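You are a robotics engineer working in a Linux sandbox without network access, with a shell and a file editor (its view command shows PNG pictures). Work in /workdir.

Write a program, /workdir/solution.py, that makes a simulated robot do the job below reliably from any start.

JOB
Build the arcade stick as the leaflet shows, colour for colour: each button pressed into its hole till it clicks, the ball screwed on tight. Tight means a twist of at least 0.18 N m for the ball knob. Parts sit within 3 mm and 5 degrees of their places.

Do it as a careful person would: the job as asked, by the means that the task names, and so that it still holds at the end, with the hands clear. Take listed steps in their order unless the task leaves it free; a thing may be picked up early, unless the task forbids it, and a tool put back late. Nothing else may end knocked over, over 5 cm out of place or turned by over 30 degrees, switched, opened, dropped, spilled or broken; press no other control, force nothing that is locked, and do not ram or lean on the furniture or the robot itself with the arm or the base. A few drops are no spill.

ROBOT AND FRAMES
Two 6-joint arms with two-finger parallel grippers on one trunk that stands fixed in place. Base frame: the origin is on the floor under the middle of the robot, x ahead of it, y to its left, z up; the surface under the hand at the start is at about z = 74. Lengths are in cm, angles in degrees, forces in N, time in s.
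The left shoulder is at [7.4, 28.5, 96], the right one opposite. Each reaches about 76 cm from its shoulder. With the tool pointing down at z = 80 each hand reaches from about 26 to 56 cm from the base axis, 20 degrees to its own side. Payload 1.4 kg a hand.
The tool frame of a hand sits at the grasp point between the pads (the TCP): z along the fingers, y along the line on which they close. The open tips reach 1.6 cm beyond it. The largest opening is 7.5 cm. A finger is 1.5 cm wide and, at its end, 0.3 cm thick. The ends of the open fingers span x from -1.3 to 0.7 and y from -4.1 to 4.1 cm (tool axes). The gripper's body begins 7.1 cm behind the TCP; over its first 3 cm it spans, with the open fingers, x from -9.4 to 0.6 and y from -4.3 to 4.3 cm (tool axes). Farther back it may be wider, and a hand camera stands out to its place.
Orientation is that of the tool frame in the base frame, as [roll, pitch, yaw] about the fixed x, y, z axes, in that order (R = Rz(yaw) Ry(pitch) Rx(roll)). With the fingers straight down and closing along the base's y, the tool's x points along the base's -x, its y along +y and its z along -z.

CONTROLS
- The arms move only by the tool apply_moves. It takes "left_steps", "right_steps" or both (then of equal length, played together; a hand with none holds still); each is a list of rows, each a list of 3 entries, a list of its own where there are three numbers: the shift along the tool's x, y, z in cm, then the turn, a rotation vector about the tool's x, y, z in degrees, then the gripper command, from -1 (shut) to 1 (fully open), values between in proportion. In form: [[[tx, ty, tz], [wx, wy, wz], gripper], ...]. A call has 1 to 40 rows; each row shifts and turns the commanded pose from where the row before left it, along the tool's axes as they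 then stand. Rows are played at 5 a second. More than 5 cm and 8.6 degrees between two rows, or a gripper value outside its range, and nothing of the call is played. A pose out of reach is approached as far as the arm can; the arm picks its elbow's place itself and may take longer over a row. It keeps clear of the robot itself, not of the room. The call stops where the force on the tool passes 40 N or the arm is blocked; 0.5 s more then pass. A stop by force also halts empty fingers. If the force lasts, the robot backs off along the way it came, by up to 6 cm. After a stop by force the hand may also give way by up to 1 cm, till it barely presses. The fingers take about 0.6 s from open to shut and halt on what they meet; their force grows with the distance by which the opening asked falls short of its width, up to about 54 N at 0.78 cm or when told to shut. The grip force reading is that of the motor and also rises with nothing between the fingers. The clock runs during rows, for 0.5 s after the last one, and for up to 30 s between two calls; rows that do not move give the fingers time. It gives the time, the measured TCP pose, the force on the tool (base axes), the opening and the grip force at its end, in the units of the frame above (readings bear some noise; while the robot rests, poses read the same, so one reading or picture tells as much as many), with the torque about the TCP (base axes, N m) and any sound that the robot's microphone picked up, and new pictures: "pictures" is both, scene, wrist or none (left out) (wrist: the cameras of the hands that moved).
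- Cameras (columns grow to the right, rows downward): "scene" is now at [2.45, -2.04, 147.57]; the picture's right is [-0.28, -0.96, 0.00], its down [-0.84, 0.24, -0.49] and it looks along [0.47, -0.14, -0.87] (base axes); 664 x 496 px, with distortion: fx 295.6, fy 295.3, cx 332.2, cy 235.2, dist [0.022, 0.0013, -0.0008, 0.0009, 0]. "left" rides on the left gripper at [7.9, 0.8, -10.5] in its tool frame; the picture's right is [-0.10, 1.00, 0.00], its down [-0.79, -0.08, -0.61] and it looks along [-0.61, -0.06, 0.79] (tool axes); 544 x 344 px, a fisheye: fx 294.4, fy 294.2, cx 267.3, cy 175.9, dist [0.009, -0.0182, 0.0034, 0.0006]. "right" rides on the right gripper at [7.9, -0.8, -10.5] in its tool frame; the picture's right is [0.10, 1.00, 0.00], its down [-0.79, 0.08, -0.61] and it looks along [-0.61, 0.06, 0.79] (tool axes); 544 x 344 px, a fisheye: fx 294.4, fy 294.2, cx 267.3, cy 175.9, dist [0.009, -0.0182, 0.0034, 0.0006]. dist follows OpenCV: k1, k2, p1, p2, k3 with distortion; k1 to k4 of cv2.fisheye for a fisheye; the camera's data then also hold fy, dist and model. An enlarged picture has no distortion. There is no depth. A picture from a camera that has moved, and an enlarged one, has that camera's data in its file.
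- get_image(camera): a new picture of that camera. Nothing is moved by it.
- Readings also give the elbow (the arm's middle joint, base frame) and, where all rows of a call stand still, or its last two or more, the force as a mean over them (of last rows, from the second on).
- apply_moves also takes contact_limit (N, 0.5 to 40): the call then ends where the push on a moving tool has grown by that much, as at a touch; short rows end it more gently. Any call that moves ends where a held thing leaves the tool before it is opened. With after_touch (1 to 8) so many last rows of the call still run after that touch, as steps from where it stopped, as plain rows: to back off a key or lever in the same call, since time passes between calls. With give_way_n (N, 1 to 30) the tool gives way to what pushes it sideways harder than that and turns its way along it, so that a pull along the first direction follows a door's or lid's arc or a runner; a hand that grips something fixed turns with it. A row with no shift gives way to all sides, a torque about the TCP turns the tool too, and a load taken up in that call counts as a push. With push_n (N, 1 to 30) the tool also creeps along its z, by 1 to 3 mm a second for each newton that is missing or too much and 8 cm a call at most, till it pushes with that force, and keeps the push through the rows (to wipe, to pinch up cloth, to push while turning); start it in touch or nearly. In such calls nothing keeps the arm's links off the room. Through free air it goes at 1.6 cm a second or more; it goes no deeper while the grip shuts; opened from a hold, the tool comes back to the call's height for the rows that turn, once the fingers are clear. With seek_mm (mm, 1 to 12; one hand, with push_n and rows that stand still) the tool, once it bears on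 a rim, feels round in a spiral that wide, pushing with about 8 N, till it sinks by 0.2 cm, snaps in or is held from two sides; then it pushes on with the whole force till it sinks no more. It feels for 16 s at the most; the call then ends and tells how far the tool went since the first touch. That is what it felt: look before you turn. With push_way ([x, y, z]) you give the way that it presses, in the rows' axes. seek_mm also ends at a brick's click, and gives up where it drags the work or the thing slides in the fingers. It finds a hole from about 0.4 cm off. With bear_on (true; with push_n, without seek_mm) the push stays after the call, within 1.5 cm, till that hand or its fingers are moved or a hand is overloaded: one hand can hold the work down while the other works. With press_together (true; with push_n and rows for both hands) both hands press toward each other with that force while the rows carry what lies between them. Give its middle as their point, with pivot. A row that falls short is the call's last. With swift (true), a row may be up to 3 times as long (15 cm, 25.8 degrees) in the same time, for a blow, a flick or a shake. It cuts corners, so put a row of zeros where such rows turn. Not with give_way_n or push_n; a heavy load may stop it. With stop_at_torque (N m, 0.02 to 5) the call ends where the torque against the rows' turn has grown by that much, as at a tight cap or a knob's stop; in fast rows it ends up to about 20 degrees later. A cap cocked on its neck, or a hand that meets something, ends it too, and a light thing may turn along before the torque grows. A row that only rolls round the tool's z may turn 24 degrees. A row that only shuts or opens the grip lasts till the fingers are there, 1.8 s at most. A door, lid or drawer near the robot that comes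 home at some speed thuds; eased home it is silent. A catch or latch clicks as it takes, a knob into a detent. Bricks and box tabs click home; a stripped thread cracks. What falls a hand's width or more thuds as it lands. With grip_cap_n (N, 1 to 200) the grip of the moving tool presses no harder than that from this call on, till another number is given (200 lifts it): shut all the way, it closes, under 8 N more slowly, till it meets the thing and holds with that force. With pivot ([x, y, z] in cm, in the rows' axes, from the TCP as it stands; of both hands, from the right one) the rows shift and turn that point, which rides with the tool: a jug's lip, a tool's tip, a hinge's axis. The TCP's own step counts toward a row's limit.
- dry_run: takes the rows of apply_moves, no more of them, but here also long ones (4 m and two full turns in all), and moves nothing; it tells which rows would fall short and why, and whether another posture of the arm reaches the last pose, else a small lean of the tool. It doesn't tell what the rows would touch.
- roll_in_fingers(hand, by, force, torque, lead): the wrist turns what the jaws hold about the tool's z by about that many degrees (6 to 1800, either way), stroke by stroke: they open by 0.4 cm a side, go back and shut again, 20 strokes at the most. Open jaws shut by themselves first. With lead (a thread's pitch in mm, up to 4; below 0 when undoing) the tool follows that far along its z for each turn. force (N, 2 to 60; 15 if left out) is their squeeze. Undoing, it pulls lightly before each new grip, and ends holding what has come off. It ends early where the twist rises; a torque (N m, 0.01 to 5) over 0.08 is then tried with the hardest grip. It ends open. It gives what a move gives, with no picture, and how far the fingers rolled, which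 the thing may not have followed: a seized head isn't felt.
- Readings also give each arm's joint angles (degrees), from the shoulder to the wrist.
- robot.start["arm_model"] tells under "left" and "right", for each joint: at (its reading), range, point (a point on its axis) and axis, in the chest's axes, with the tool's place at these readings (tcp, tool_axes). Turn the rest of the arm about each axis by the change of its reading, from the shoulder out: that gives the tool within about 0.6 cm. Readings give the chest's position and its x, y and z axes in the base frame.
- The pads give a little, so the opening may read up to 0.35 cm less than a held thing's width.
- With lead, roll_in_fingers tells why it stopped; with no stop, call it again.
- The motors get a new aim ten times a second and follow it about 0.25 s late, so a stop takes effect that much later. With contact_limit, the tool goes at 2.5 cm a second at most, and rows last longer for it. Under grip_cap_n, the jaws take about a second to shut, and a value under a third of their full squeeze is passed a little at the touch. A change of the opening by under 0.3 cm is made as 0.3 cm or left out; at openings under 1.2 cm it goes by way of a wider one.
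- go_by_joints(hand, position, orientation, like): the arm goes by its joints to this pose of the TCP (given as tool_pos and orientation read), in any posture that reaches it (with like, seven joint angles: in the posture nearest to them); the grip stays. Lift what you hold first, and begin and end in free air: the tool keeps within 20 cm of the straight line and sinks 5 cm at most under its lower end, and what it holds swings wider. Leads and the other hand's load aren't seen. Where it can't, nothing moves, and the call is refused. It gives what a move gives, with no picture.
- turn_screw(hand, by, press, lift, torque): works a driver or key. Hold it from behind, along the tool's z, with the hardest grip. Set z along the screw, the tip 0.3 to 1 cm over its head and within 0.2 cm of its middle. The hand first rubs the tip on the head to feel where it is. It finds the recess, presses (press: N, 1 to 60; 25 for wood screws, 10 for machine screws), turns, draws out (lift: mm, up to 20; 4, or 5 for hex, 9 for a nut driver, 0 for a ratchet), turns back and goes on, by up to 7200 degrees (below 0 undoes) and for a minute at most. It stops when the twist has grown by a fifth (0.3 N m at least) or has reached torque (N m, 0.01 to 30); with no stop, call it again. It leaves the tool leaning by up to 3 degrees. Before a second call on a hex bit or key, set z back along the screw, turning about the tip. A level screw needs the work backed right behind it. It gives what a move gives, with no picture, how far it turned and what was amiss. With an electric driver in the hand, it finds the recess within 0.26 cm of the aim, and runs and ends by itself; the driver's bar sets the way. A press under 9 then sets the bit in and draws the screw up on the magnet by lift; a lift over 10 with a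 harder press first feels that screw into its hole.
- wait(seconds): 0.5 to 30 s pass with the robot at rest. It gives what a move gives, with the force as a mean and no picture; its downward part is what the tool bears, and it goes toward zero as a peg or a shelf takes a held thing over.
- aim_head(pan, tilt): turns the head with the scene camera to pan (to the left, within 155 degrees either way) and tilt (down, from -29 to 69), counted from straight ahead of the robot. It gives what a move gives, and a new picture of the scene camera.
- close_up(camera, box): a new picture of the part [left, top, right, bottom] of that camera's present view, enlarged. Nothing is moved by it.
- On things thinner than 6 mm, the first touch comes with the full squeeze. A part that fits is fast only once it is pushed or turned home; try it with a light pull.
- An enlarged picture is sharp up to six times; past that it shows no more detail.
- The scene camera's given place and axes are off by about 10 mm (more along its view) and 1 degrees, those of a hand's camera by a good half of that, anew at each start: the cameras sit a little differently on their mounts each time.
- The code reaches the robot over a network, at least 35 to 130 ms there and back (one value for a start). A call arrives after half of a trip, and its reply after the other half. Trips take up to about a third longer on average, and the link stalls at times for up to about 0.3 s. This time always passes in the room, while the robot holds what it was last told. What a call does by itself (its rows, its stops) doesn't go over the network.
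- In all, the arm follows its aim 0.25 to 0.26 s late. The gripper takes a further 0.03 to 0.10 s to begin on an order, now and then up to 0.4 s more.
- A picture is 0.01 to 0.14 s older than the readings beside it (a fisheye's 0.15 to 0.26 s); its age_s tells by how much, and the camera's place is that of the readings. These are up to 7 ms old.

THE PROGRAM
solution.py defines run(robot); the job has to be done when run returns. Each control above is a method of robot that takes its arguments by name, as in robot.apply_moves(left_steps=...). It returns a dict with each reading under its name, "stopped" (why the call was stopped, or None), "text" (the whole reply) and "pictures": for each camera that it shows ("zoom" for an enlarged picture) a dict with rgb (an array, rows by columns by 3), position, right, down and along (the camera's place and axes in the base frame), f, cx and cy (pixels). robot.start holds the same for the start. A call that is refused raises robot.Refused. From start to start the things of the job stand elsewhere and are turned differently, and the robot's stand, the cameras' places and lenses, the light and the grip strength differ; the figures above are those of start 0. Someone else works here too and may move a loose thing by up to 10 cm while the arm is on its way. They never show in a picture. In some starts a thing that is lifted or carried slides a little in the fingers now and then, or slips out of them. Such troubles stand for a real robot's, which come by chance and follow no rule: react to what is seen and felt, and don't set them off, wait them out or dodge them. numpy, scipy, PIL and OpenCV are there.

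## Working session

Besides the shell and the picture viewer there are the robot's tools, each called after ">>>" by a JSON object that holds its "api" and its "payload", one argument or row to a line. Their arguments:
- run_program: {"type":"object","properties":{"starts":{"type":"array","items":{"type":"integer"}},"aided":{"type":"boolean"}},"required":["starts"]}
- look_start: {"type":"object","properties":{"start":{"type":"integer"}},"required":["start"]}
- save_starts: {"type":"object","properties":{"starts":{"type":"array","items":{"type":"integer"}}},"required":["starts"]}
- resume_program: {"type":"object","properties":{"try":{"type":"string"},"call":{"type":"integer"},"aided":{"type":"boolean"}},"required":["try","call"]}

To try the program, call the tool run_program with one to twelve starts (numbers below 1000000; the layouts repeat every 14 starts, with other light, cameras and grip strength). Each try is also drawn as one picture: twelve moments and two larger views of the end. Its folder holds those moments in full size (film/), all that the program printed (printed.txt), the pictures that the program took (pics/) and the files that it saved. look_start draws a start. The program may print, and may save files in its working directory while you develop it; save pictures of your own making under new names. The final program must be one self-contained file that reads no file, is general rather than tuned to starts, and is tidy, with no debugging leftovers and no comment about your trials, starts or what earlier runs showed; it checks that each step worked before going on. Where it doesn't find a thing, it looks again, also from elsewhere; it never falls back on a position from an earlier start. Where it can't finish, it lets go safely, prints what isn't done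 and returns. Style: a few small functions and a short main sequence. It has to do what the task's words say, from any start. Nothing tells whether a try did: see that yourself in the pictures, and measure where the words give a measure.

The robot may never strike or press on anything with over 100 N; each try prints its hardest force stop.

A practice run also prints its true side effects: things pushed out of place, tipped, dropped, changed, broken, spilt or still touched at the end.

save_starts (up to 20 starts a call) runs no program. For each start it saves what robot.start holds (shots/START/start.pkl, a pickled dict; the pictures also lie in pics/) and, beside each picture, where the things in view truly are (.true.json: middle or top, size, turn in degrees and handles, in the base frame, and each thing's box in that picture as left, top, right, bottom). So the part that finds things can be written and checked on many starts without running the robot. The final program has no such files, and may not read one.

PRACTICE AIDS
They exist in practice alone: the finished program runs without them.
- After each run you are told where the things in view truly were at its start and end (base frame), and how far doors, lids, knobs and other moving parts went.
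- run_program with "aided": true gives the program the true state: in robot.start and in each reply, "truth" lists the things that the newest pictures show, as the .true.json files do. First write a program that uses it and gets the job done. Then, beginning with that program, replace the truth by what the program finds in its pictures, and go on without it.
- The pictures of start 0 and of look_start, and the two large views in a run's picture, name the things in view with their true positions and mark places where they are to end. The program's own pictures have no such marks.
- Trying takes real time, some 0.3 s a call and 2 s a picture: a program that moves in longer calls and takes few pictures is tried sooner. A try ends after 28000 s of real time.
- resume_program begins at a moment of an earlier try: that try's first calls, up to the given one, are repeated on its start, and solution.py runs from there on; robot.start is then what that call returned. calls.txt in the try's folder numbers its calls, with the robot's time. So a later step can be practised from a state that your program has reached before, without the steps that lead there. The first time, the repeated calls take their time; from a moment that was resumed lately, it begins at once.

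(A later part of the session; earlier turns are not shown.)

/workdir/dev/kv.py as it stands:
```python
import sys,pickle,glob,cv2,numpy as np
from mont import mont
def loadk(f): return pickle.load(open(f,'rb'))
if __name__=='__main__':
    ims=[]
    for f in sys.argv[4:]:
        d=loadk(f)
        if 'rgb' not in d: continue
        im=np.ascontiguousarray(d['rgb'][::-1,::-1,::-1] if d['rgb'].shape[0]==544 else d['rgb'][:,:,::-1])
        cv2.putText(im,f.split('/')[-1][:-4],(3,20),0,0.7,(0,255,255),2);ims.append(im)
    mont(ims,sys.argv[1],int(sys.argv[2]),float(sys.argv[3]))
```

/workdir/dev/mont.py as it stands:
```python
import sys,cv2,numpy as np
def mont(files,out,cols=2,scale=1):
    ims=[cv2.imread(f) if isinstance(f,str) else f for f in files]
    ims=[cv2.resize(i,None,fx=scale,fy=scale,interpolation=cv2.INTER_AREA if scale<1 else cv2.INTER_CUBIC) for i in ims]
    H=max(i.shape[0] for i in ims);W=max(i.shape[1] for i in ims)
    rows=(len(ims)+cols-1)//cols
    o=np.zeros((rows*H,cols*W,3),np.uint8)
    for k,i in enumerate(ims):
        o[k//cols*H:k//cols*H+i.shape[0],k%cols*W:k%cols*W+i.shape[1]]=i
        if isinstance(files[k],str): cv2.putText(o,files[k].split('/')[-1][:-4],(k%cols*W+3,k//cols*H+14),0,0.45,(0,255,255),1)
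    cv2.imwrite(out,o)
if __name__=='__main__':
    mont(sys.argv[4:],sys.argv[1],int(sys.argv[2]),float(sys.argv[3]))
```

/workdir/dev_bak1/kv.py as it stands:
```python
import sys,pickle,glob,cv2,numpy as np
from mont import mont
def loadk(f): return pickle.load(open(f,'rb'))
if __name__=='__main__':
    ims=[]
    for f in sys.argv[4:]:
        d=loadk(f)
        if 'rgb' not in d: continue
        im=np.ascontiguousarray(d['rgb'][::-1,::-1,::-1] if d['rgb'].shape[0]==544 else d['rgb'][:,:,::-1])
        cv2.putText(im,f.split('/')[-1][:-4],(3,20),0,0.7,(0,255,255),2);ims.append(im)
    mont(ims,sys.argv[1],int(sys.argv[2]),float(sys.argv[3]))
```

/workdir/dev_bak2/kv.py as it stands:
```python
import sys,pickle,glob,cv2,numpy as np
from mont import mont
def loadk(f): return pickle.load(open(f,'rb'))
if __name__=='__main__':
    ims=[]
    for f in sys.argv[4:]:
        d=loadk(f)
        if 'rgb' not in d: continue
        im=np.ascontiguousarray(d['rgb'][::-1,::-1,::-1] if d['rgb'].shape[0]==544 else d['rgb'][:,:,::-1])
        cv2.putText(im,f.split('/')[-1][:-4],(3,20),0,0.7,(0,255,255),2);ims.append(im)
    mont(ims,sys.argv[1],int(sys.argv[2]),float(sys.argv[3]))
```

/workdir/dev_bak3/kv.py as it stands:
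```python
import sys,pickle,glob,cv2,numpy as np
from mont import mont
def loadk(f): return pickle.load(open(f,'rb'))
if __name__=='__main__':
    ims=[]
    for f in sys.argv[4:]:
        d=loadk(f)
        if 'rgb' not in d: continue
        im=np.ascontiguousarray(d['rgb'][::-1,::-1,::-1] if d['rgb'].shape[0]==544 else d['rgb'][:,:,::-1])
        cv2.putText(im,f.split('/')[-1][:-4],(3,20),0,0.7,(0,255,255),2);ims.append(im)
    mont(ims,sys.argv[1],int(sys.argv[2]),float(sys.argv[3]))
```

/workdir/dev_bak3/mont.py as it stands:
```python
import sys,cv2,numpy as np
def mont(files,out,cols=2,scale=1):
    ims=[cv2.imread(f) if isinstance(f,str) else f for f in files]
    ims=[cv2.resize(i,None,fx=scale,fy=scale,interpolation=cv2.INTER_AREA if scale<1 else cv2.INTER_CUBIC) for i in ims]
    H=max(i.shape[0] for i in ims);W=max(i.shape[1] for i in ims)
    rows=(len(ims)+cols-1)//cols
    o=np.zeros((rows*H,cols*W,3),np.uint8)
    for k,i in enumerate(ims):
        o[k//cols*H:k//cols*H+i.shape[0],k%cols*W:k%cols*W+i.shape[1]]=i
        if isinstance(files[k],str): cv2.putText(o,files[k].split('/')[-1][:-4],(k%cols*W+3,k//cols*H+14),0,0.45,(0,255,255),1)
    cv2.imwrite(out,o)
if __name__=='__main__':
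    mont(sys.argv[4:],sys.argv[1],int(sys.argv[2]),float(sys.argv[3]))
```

View /tmp/a.png

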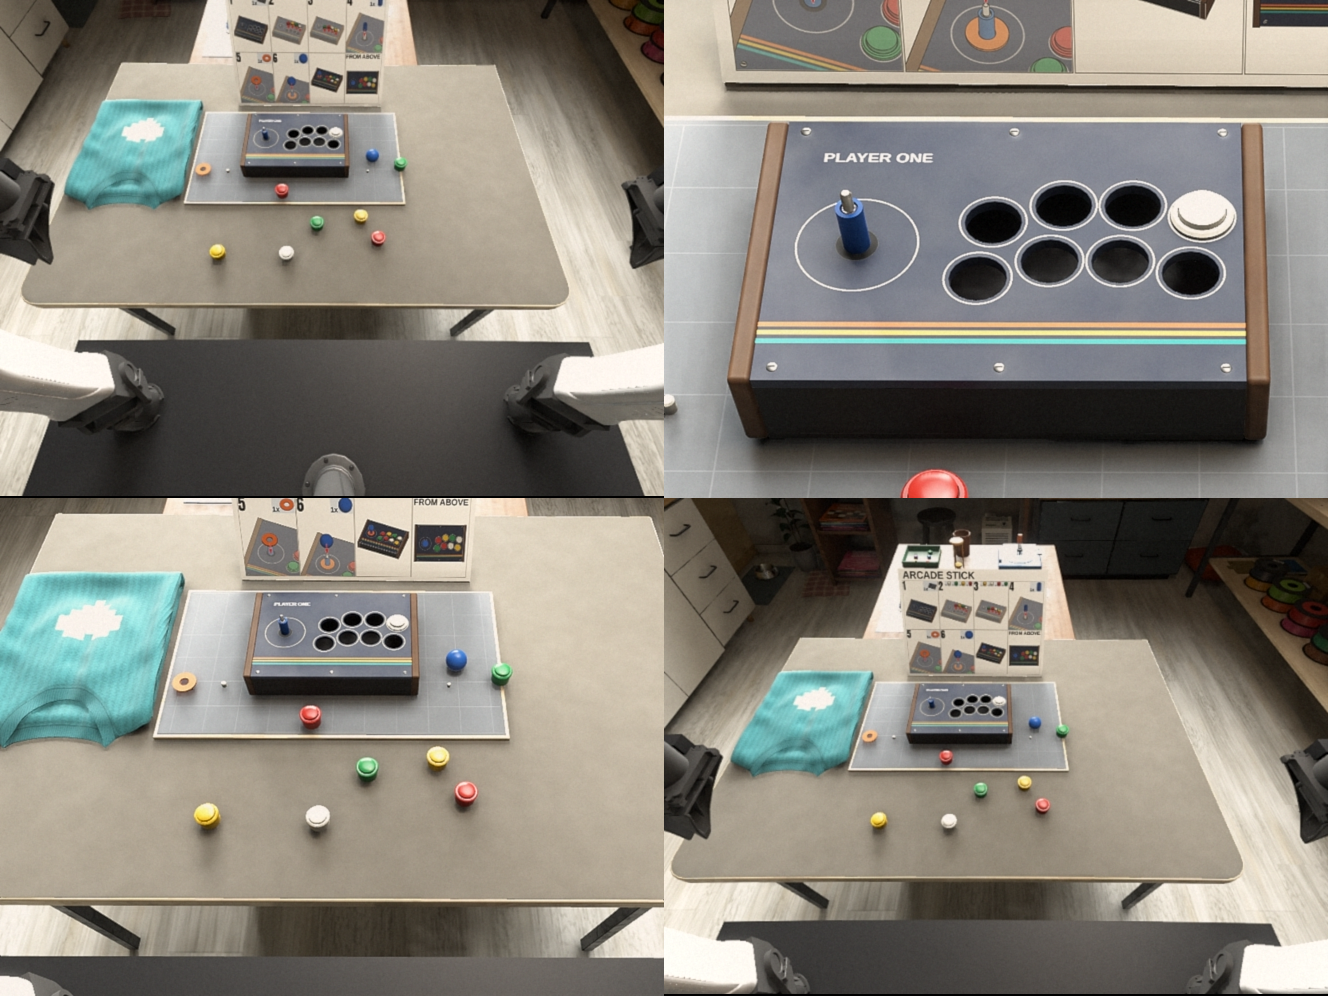

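```bash
cd /workdir/runs; for s in 22 16 17 20; do echo "#### $s"; sed -n '/== orange/,/== blue ball/p' 027_start$s/dbg.txt | grep -E 'TRIAL|feel|>>>|slid|plan|seated|!!' | cut -c1-330 ; done
```

```text
#### 22
    k55 seated orange washer none 0.26 0.00 [-0.    7.8   1.23] d [-0.    0.    1.12] tilt 1.7 (array([-6.8, 24. , -4.2]), 0, -90.0)
  plan left lean 44 from [-6.77 24.04 -4.3 ] to None
  TRIAL washer 0 25 left 45 3.62
    feel True 17 foot [-0.09  0.01  0.06] | 3.0(0.7) 2.9(1.4) 2.7(0.9) 2.3(0.4) 2.1(0.4) 1.9(0.5) 1.7(0.6) 1.5(0.6) 1.3(0.5) 1.2(0.6) 1.1(0.9) 1.0(0.4) 0.8(0.1) 0.5(1.6) 0.4(1.6) 0.1(1.8)
  slid
  TRIAL washer 0.08 25 left 60 3.58
    feel False 24 foot [ 0.03 -0.06  1.34] | 3.2(0.6) 2.9(0.7) 2.6(1.0) 2.0(2.3) 1.4(3.1) 1.3(1.5) 1.3(1.3) 1.3(0.5) 1.2(1.8) 1.2(1.7,0.5:5) 1.2(1.6,1:7) 1.2(1.6,1.5:5) 1.2(1.8,2:6) 1.1(1.3,2.5:6) 1.2(1.6,2:4) 1.2(1.5,2.5:4) 1.2w(1.6,2.5:4) 1.2w(1.6,2.5:4) 1.2w(1.2,2.5:2) 1.2w(1.2,2.5:2) 1.2w(0.6,2.5:2) 1.2w(0.6,2.5:1) 1.2w(0.6,
    feel False 12 foot [0.45 0.18 1.72] | 2.4(0.1) 2.2(1.0) 1.9(1.5) 1.9(1.5) 1.7(1.5) 1.7(1.5) 1.6(1.2,0.5:6) 1.7(1.3) 1.7(1.0,0.5:5) 1.6(1.0,1:7) 1.6(0.9,1.5:8)
>>> the orange washer is not properly in the fingers; trying again
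    k71 seated orange washer none 0.27 0.00 [-0.    7.81 -0.01] d [-0.    0.01 -0.12] tilt 2.1 (array([-6.2, 24.2, -4.2]), 0, -103.0)
  plan left lean 44 from [-6.08 24.2  -4.3 ] to None
    feel True 19 foot [-0.05 -0.03 -0.24] | 3.1(0.8) 2.9(0.5) 2.7(0.7) 2.7(0.7) 2.6(0.9) 2.5(1.0) 2.0(2.0) 1.8(2.4) 1.3(1.3) 1.1(0.9) 0.8(0.8) 0.9(1.0) 0.7(0.8) 0.6(0.9) 0.4(0.6) 0.3(0.7) 0.2(0.6) -0.3(1.0,0.5:1)
    k79 seated orange washer OK 0.67 0.73 [0.01 7.77 0.11] d [ 0.01 -0.03  0.  ] tilt 0.5 (array([0. , 7.8, 0. ]), 0, -124.0)
#### 16
    k35 seated orange washer none 0.27 0.00 [0.   7.79 1.25] d [ 0.   -0.01  1.14] tilt 0.6 (array([-6.58, 24.02, -4.2 ]), 0, -89.0)
  plan left lean 36 from [-6.77 24.04 -4.3 ] to None
>>> the orange washer is not where it was; trying again
    k39 seated orange washer none 0.25 0.00 [0.   7.8  1.25] d [ 0.   -0.    1.14] tilt 0.7 (array([-6.58, 24.02, -4.2 ]), 0, -89.0)
  plan left lean 36 from [-6.77 24.04 -4.3 ] to None
>>> the orange washer is not where it was; trying again
    k43 seated orange washer none 0.27 0.00 [0.   7.8  1.25] d [0.   0.   1.14] tilt 0.6 (array([-6.58, 24.02, -4.2 ]), 0, -89.0)
  plan left lean 40 from [-6.77 24.04 -4.3 ] to None
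>>> the orange washer is not where it was; trying again
    k47 seated orange washer none 0.25 0.00 [0.   7.79 1.22] d [ 0.   -0.01  1.11] tilt 1.2 (array([-6.58, 24.02, -4.2 ]), 0, -89.0)
  plan left lean 36 from [-6.77 24.04 -4.3 ] to None
>>> the orange washer is not where it was; trying again
    k51 seated orange washer none 0.26 0.00 [0.   7.79 1.17] d [ 0.   -0.01  1.06] tilt 1.9 (array([-6.58, 24.02, -4.2 ]), 0, -89.0)
  plan left lean 44 from [-6.77 24.04 -4.3 ] to None
>>> the orange washer is not where it was; trying again
    k55 seated orange washer none 0.25 0.00 [0.   7.79 1.22] d [ 0.   -0.01  1.11] tilt 1.4 (array([-6.58, 24.02, -4.2 ]), 0, -89.0)
  plan left lean 40 from [-6.77 24.04 -4.3 ] to None
>>> the orange washer is not where it was; trying again
    k59 seated orange washer none 0.29 0.00 [0.   7.81 0.02] d [ 0.    0.01 -0.09] tilt 2.5 (array([-6.58, 24.02, -4.2 ]), 0, -89.0)
  plan left lean 44 from [-6.77 24.04 -4.3 ] to None
>>> the orange washer is not where it was; trying again
    k63 seated orange washer none 0.27 0.00 [0.   7.79 1.27] d [ 0.   -0.01  1.16] tilt 0.8 (array([-6.58, 24.02, -4.2 ]), 0, -89.0)
  plan left lean 48 from [-6.77 24.04 -4.3 ] to None
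>>> the orange washer is not where it was; trying again
    k67 seated orange washer none 0.27 0.00 [0.01 7.79 1.13] d [ 0.01 -0.01  1.02] tilt 1.6 (array([-6.58, 24.02, -4.2 ]), 0, -89.0)
  plan left lean 40 from [-6.77 24.04 -4.3 ] to None
>>> the orange washer is not where it was; trying again
    k71 seated orange washer none 0.30 0.00 [0.   7.79 1.14] d [ 0.   -0.01  1.03] tilt 2.0 (array([-6.58, 24.02, -4.2 ]), 0, -89.0)
  plan left lean 52 from [-6.77 24.04 -4.3 ] to None
    feel False 11 foot [0.18 0.03 1.48] | 2.3(0.6) 2.0(0.7) 1.8(0.8) 1.4(1.1) 1.4(0.6) 1.4(1.8) 1.4(3.0) 1.4(3.1,0.5:1) 1.4(2.3,1:-1) 1.4(1.7,1.5:-1)
>>> the orange washer is not properly in the fingers; trying again
    k77 seated orange washer none 0.30 0.00 [0.   7.8  1.28] d [ 0.   -0.    1.17] tilt 0.2 (array([-6.38, 23.92, -4.2 ]), 0, -89.0)
  plan left lean 48 from [-6.56 23.95 -4.3 ] to None
    feel True 14 foot [-0.08  0.02 -0.11] | 3.0(0.7) 2.7(0.6) 2.6(0.7) 2.3(0.5) 2.1(0.6) 1.8(0.6) 1.5(0.6) 1.2(0.7) 0.9(0.4) 0.7(0.4) 0.5(0.3) 0.2(0.3) 0.0(0.3)
    k85 seated orange washer OK 0.64 0.72 [0.01 7.71 0.17] d [ 0.01 -0.09  0.06] tilt 0.5 (array([0.13, 7.7 , 0.  ]), 0, -96.0)
#### 17
    k36 seated orange washer none 0.26 0.00 [0.   7.8  1.21] d [0.  0.  1.1] tilt 2.0 (array([-6.8, 24. , -4.2]), 0, -90.0)
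  plan left lean 44 from [-6.8  24.03 -4.3 ] to None
  TRIAL washer 0 25 left 45 3.7
    feel True 12 foot [-0.03  0.09 -0.17] | 2.9(0.5) 2.7(1.0) 2.5(1.0) 2.0(0.6) 2.0(0.7) 1.5(0.4) 1.3(0.5) 1.0(0.4) 0.9(0.3) 0.5(1.0) 0.0(1.5)
  TRIAL washer 0 25 left 45 3.7
    feel True 11 foot [ 0.1  -0.   -0.16] | 2.8(0.6) 2.5(0.6) 2.4(0.4) 2.2(0.4) 2.0(0.5) 1.7(0.4) 0.9(1.4) 0.5(1.6) 0.3(0.7) 0.0(1.2)
  TRIAL washer 0.08 25 left 45 3.7
    feel True 15 foot [ 0.17 -0.08 -0.13] | 3.3(0.6) 3.1(0.9) 2.8(0.9) 2.5(0.6) 2.5(0.9) 2.1(1.1) 2.0(0.6) 1.8(0.9) 1.3(1.2) 1.2(0.4) 0.7(0.5) 0.5(0.4) 0.2(0.3) -0.2(0.3)
  TRIAL washer 0 50 left 44 3.67
    feel True 25 foot [-0.12  0.12 -0.15] | 3.0(0.2) 2.9(0.8) 2.6(0.4) 2.4(0.8) 2.4(0.4) 2.0(2.0,0.5:0) 2.0(0.1) 2.0(0.3) 1.7(0.9,0.5:1) 1.6(1.9) 1.4(1.8) 1.4(3.8) 1.3(3.2,0.5:1) 1.3(2.6,1:-0) 1.3(2.7,1.5:3) 1.3(1.4,2:2) 1.3(0.4,2.5:2) 1.0w(2.4,2.5:1) 1.0(2.1,2:0) 0.9(2.4,2.5:2) 0.7(2.3,2:1) 0.5(1.8,1.5:1) 0.3(1.7,1:2) 0.1(1.8,0
  TRIAL washer 0.08 50 left 45 3.67
    feel True 16 foot [ 0.07 -0.12  0.04] | 2.9(0.8) 2.9(0.8) 2.6(0.8) 2.5(0.9) 2.1(0.8) 1.9(1.1) 1.6(0.9) 1.3(0.9) 0.9(0.7) 0.5(0.3) 0.6(1.3) 0.4(1.2) 0.3(1.3) 0.1(1.4) -0.0(1.2)
    feel True 31 foot [ 0.08  0.1  -0.01] | 3.0(0.8) 3.0(0.4) 2.8(0.4,0.5:2) 2.6(0.5) 2.7(0.5) 2.7(0.4,0.5:3) 2.5(0.4,1:3) 2.5(0.4,0.5:2) 2.6(1.5) 2.2(0.3,0.5:2) 2.1(0.3) 2.1(0.4) 2.0(0.4,0.5:2) 2.2(1.7) 1.6(2.6,0.5:1) 2.1(3.6) 1.0(1.7,0.5:2) 1.1(1.2) 1.1(0.9) 1.1(0.8) 1.1(0.8,0.5:2) 0.8(2.1,1:2) 0.6(0.5,0.5:2) 0.6(1.2) 0.3(1.3,
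    k64 seated orange washer OK 0.63 0.74 [0.   7.86 0.16] d [0.   0.06 0.05] tilt 0.6 (array([0.1, 7.8, 0. ]), 0, -120.0)
#### 20
    k33 seated orange washer none 0.23 0.00 [0.   7.81 1.18] d [0.   0.01 1.07] tilt 2.2 (array([-6.8, 24. , -4.2]), 0, -90.0)
  plan left lean 40 from [-6.76 24.02 -4.3 ] to None
  TRIAL washer 0 25 left 41 3.71
    feel True 12 foot [ 0.02  0.01 -0.45] | 2.9(0.7) 2.7(0.8) 2.5(0.6) 2.3(0.9) 1.6(1.4) 1.2(1.2) 0.9(0.4) 0.6(0.4) 0.6(0.6) 0.2(0.5) -0.1(0.2)
  TRIAL washer 0 25 left 40 3.71
    feel True 25 foot [ 0.08 -0.06  0.08] | 3.1(0.5) 3.2(0.6) 3.0(1.1) 2.6(0.8) 2.6(0.3) 2.6(0.8) 2.1(1.6,0.5:-0) 2.2(0.4) 2.2(0.5) 1.7(0.8,0.5:-0) 1.8(0.7) 1.7(1.4) 1.1(1.5,0.5:-2) 1.1(0.8) 1.1(0.9) 0.9(0.6) 0.8(0.9) 0.7(0.8) 0.5(0.7) 0.4(0.6) 0.3(0.6) 0.2(0.1) 0.1(0.2) -0.0(0.2,0.5:0)
  slid
    feel False 15 foot [-0.    0.08  1.52] | 2.5(1.1) 2.4(2.7) 2.3(3.5) 2.2(4.0) 1.9(1.2) 1.9(0.9) 1.8(0.6) 1.7(0.6) 1.6(0.6) 1.5(1.1,0.5:2) 1.5(0.9) 1.5(1.0,0.5:2) 1.4(1.0,1:4) 1.4(1.1,1.5:3)
>>> the orange washer is not properly in the fingers; trying again
    k51 seated orange washer none 0.20 0.00 [-0.    7.77  1.17] d [-0.   -0.03  1.06] tilt 1.8 (array([-6.8, 24.1, -4.2]), 0, -90.0)
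  plan left lean 40 from [-6.74 24.11 -4.3 ] to None
>>> the orange washer is not where it was; trying again
    k55 seated orange washer none 0.19 0.00 [0.   7.77 1.17] d [ 0.   -0.03  1.06] tilt 1.6 (array([-6.8, 24.1, -4.2]), 0, -90.0)
  plan left lean 44 from [-6.74 24.11 -4.3 ] to None
>>> the orange washer is not where it was; trying again
    k59 seated orange washer none 0.20 0.00 [-0.    7.76  1.18] d [-0.   -0.04  1.07] tilt 1.3 (array([-6.8, 24.1, -4.2]), 0, -90.0)
  plan left lean 40 from [-6.74 24.11 -4.3 ] to None
>>> the orange washer is not where it was; trying again
    k63 seated orange washer none 0.19 0.00 [-0.    7.81  1.19] d [-0.    0.01  1.08] tilt 1.4 (array([-6.8, 24.1, -4.2]), 0, -90.0)
  plan left lean 40 from [-6.74 24.11 -4.3 ] to None
    feel False 12 foot [0.15 0.04 1.44] | 2.4(0.9) 2.4(0.7) 2.0(0.7) 1.6(1.1) 1.5(0.9) 1.4(0.8) 1.4(0.7) 1.4(0.8) 1.4(0.8,0.5:5) 1.3(0.9,1:7) 1.3(0.6,1.5:7)
>>> the orange washer is not properly in the fingers; trying again
    k69 seated orange washer none 0.19 0.00 [-0.    7.8   1.17] d [-0.    0.    1.06] tilt 1.5 (array([-6.6, 24.1, -4.2]), 0, -89.0)
  plan left lean 36 from [-6.59 24.12 -4.3 ] to None
>>> the orange washer is not where it was; trying again
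    k73 seated orange washer none 0.20 0.00 [0.   7.77 1.17] d [ 0.   -0.03  1.06] tilt 1.7 (array([-6.6, 24.1, -4.2]), 0, -89.0)
  plan left lean 44 from [-6.59 24.13 -4.3 ] to None
>>> the orange washer is not where it was; trying again
    k77 seated orange washer none 0.21 0.00 [0.   7.77 1.17] d [ 0.   -0.03  1.06] tilt 1.6 (array([-6.6, 24.1, -4.2]), 0, -89.0)
  plan left lean 44 from [-6.59 24.13 -4.3 ] to None
>>> the orange washer is not where it was; trying again
    k81 seated orange washer none 0.21 0.00 [-0.    7.79  1.16] d [-0.   -0.01  1.05] tilt 1.9 (array([-6.6, 24.1, -4.2]), 0, -89.0)
  plan left lean 56 from [-6.59 24.12 -4.3 ] to None
    feel False 6 foot [0.15 0.02 3.66] | 3.2(2.6) 3.3(2.3) 3.3(2.0,0.5:2) 3.4(1.3,1:2) 3.5(1.2,1.5:2)
>>> the orange washer is not properly in the fingers; trying again
    k89 seated orange washer none 0.20 0.00 [-0.    7.8   1.16] d [-0.   -0.    1.05] tilt 1.8 (array([-6.5, 24.3, -4.2]), 0, -90.0)
  plan left lean 40 from [-6.46 24.3  -4.3 ] to None
    feel True 15 foot [ 0.1  -0.17 -0.12] | 2.8(1.0) 2.5(1.1) 2.1(0.9) 1.9(0.5) 1.9(1.7) 1.6(1.3) 1.2(0.4) 1.0(0.4) 1.0(1.0) 0.8(1.6) 0.4(0.7) 0.2(0.5) 0.1(0.7) -0.1(0.6)
    k97 seated orange washer OK 0.74 0.93 [0.01 7.57 0.18] d [ 0.01 -0.23  0.07] tilt 0.4 (array([0.1, 7.6, 0. ]), 0, -113.0)
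```

```bash
cd /workdir/runs; grep -E 'find_(part|hold) orange' 027_start16/dbg.txt | cut -c1-150 | sed -n '1,4p;17,40p'; echo; grep -E 'find_(part|hold) orange' 027_start20/dbg.txt | cut -c1-150; cd ..; python3 dev/kv.py /tmp/a.png 5 0.65 runs/027_start16/k03[78]*.pkl runs/027_start16/k07[346]*.pkl runs/027_start20/k0{48,50,54,66,68,86,88}*.pkl runs/027_start22/k0{63,70}*.pkl
```

```text
    k37 find_part orange washer OK 0.97 0.70 [-6.88 24.1  -4.2 ] d [-0.11  0.06 -0.01] tilt 0.3 (array([-6.58, 24.02, -4.2 ]), 0, -89.0)
    k38 find_part orange washer none 0.98 0.00 [-6.77 24.04 -4.2 ] d [ 0.    0.   -0.01] tilt 0.2 (array([-6.58, 24.02, -4.2 ]), 0, -89.0)
    k41 find_part orange washer OK 0.97 0.65 [-6.9  24.12 -4.18] d [-0.13  0.08  0.01] tilt 0.2 (array([-6.58, 24.02, -4.2 ]), 0, -89.0)
    k42 find_part orange washer none 0.98 0.00 [-6.76 24.02 -4.21] d [ 0.02 -0.02 -0.02] tilt 0.2 (array([-6.58, 24.02, -4.2 ]), 0, -89.0)
    k69 find_part orange washer OK 0.98 0.68 [-6.86 24.12 -4.19] d [-0.09  0.08 -0.  ] tilt 0.3 (array([-6.58, 24.02, -4.2 ]), 0, -89.0)
    k70 find_part orange washer none 0.97 0.00 [-6.78 24.05 -4.22] d [-0.01  0.01 -0.03] tilt 0.2 (array([-6.58, 24.02, -4.2 ]), 0, -89.0)
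    k73 find_part orange washer OK 0.98 0.85 [-6.85 24.16 -4.23] d [-0.08  0.12 -0.04] tilt 0.2 (array([-6.58, 24.02, -4.2 ]), 0, -89.0)
    k74 find_part orange washer OK 0.81 0.53 [-5.96 23.74 -4.29] d [ 0.81 -0.3  -0.1 ] tilt 0.8 (array([-6.58, 24.02, -4.2 ]), 0, -89.0)
    k76 find_hold orange washer none 0.36 0.74 [0.42 7.61 6.76] d [ 0.09 -0.19  0.16] tilt 5.0 (array([-0.36,  8.11,  6.8 ]), 7, -96.0)
    k79 find_part orange washer OK 0.98 0.90 [-6.66 24.02 -4.23] d [-0.1   0.07 -0.04] tilt 0.3 (array([-6.38, 23.92, -4.2 ]), 0, -89.0)
    k80 find_part orange washer OK 1.00 0.32 [-6.54 23.93 -4.19] d [ 0.02 -0.03  0.  ] tilt 0.3 (array([-6.38, 23.92, -4.2 ]), 0, -89.0)
    k82 find_hold orange washer OK 1.00 0.75 [0.21 7.98 6.64] d [ 0.03 -0.01  0.16] tilt 2.1 (array([0.44, 7.89, 6.5 ]), 2, -96.0)
    k84 find_hold orange washer OK 0.98 0.80 [-0.05  7.76  4.5 ] d [-0.01 -0.    0.  ] tilt 0.3 (array([0.13, 7.7 , 4.4 ]), 0, -96.0)

    k35 find_part orange washer OK 0.98 0.64 [-6.95 24.17 -4.1 ] d [-0.19  0.15  0.09] tilt 0.5 (array([-6.8, 24. , -4.2]), 0, -90.0)
    k36 find_part orange washer OK 1.00 0.52 [-6.8  24.03 -4.17] d [-0.04  0.01  0.02] tilt 0.2 (array([-6.8, 24. , -4.2]), 0, -90.0)
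    k38 find_hold orange washer OK 0.93 0.94 [0.08 7.96 6.75] d [ 0.01 -0.02  0.1 ] tilt 3.1 (array([0.1, 7.9, 6.6]), 3, -112.0)
    k40 find_hold orange washer OK 0.94 0.93 [0.03 7.71 4.55] d [-0.01  0.    0.  ] tilt 0.6 (array([0.1, 7.7, 4.4]), 1, -112.0)
    k42 find_hold orange washer OK 0.93 0.89 [-0.14  7.85  5.41] d [-0.01  0.    0.  ] tilt 0.8 (array([-0.1,  7.8,  5.3]), 1, -112.0)
    k44 find_hold orange washer OK 0.92 0.91 [-0.05  7.8   4.64] d [ 0.01 -0.   -0.  ] tilt 0.3 (array([0. , 7.8, 4.5]), 0, -113.0)
    k46 find_hold orange washer OK 0.55 0.69 [-0.    7.76  6.  ] d [-0.01  0.01  0.  ] tilt 0.4 (array([0. , 7.7, 5.9]), 0, -112.0)
    k48 find_hold orange washer OK 0.56 0.41 [0.15 7.68 4.67] d [ 0.02 -0.01 -0.  ] tilt 11.3 (array([0.2, 7.7, 4.6]), 11, -113.0)
    k50 find_hold orange washer none 0.55 0.61 [-0.69  8.04  5.96] d [ 0.01 -0.   -0.  ] tilt 0.2 (array([-0.7,  8. ,  5.9]), 0, -112.0)
    k53 find_part orange washer OK 0.67 0.49 [-6.91 24.24 -4.1 ] d [-0.17  0.13  0.09] tilt 0.5 (array([-6.8, 24.1, -4.2]), 0, -90.0)
    k54 find_part orange washer none 0.71 0.29 [-6.78 24.11 -4.17] d [-0.04  0.    0.02] tilt 0.3 (array([-6.8, 24.1, -4.2]), 0, -90.0)
    k57 find_part orange washer OK 0.67 0.50 [-6.91 24.26 -4.07] d [-0.17  0.15  0.12] tilt 0.5 (array([-6.8, 24.1, -4.2]), 0, -90.0)
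    k58 find_part orange washer none 0.72 0.23 [-6.77 24.1  -4.2 ] d [-0.04 -0.01 -0.01] tilt 0.4 (array([-6.8, 24.1, -4.2]), 0, -90.0)
    k61 find_part orange washer OK 0.68 0.46 [-6.91 24.23 -4.08] d [-0.17  0.12  0.11] tilt 0.5 (array([-6.8, 24.1, -4.2]), 0, -90.0)
    k62 find_part orange washer none 0.69 0.25 [-6.73 24.13 -4.22] d [ 0.01  0.02 -0.03] tilt 0.2 (array([-6.8, 24.1, -4.2]), 0, -90.0)
    k65 find_part orange washer OK 0.67 0.44 [-6.92 24.24 -4.09] d [-0.18  0.13  0.1 ] tilt 0.5 (array([-6.8, 24.1, -4.2]), 0, -90.0)
    k66 find_part orange washer OK 0.69 0.39 [-6.77 24.12 -4.18] d [-0.03  0.01  0.01] tilt 0.3 (array([-6.8, 24.1, -4.2]), 0, -90.0)
    k68 find_hold orange washer none 0.34 0.84 [0.22 7.45 6.3 ] d [ 0.18 -0.31 -0.3 ] tilt 16.0 (array([0. , 7.7, 6.6]), 3, -112.0)
    k71 find_part orange washer OK 0.59 0.49 [-6.79 24.31 -4.06] d [-0.2   0.19  0.13] tilt 0.5 (array([-6.6, 24.1, -4.2]), 0, -89.0)
    k72 find_part orange washer none 0.56 0.23 [-6.58 24.13 -4.2 ] d [ 0.01  0.01 -0.01] tilt 0.2 (array([-6.6, 24.1, -4.2]), 0, -89.0)
    k75 find_part orange washer OK 0.59 0.49 [-6.75 24.27 -4.09] d [-0.16  0.14  0.1 ] tilt 0.5 (array([-6.6, 24.1, -4.2]), 0, -89.0)
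    k76 find_part orange washer none 0.64 0.25 [-6.63 24.13 -4.17] d [-0.04  0.    0.02] tilt 0.3 (array([-6.6, 24.1, -4.2]), 0, -89.0)
    k79 find_part orange washer OK 0.61 0.50 [-6.74 24.29 -4.08] d [-0.15  0.16  0.11] tilt 0.5 (array([-6.6, 24.1, -4.2]), 0, -89.0)
    k80 find_part orange washer none 0.67 0.22 [-6.62 24.13 -4.18] d [-0.02  0.    0.01] tilt 0.3 (array([-6.6, 24.1, -4.2]), 0, -89.0)
    k83 find_part orange washer OK 0.64 0.41 [-6.72 24.27 -4.07] d [-0.13  0.15  0.12] tilt 0.5 (array([-6.6, 24.1, -4.2]), 0, -89.0)
    k84 find_part orange washer OK 0.84 0.65 [-6.99 24.32 -4.19] d [-0.4  0.2  0. ] tilt 0.2 (array([-6.6, 24.1, -4.2]), 0, -89.0)
    k86 find_hold orange washer OK 0.72 0.47 [0.18 8.22 6.87] d [0.09 0.25 0.2 ] tilt 3.7 (array([0.5, 7.8, 6.8]), 4, -111.0)
    k88 find_hold orange washer OK 0.61 0.39 [-2.21  9.03  4.43] d [-2.27  1.25 -0.11] tilt 1.5 (array([0.4, 7.4, 4.5]), 1, -111.0)
    k91 find_part orange washer OK 0.68 0.50 [-6.65 24.43 -4.07] d [-0.19  0.14  0.12] tilt 0.5 (array([-6.5, 24.3, -4.2]), 0, -90.0)
    k92 find_part orange washer OK 0.68 0.36 [-6.5  24.3  -4.18] d [-0.04  0.    0.01] tilt 0.3 (array([-6.5, 24.3, -4.2]), 0, -90.0)
    k94 find_hold orange washer OK 0.95 0.93 [0.04 7.98 6.55] d [-0.04 -0.    0.07] tilt 1.2 (array([0.1, 8. , 6.4]), 1, -112.0)
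    k96 find_hold orange washer OK 0.95 0.92 [-0.08  7.85  4.57] d [-0.    0.01  0.01] tilt 0.7 (array([-0.1,  7.8,  4.5]), 1, -113.0)
```

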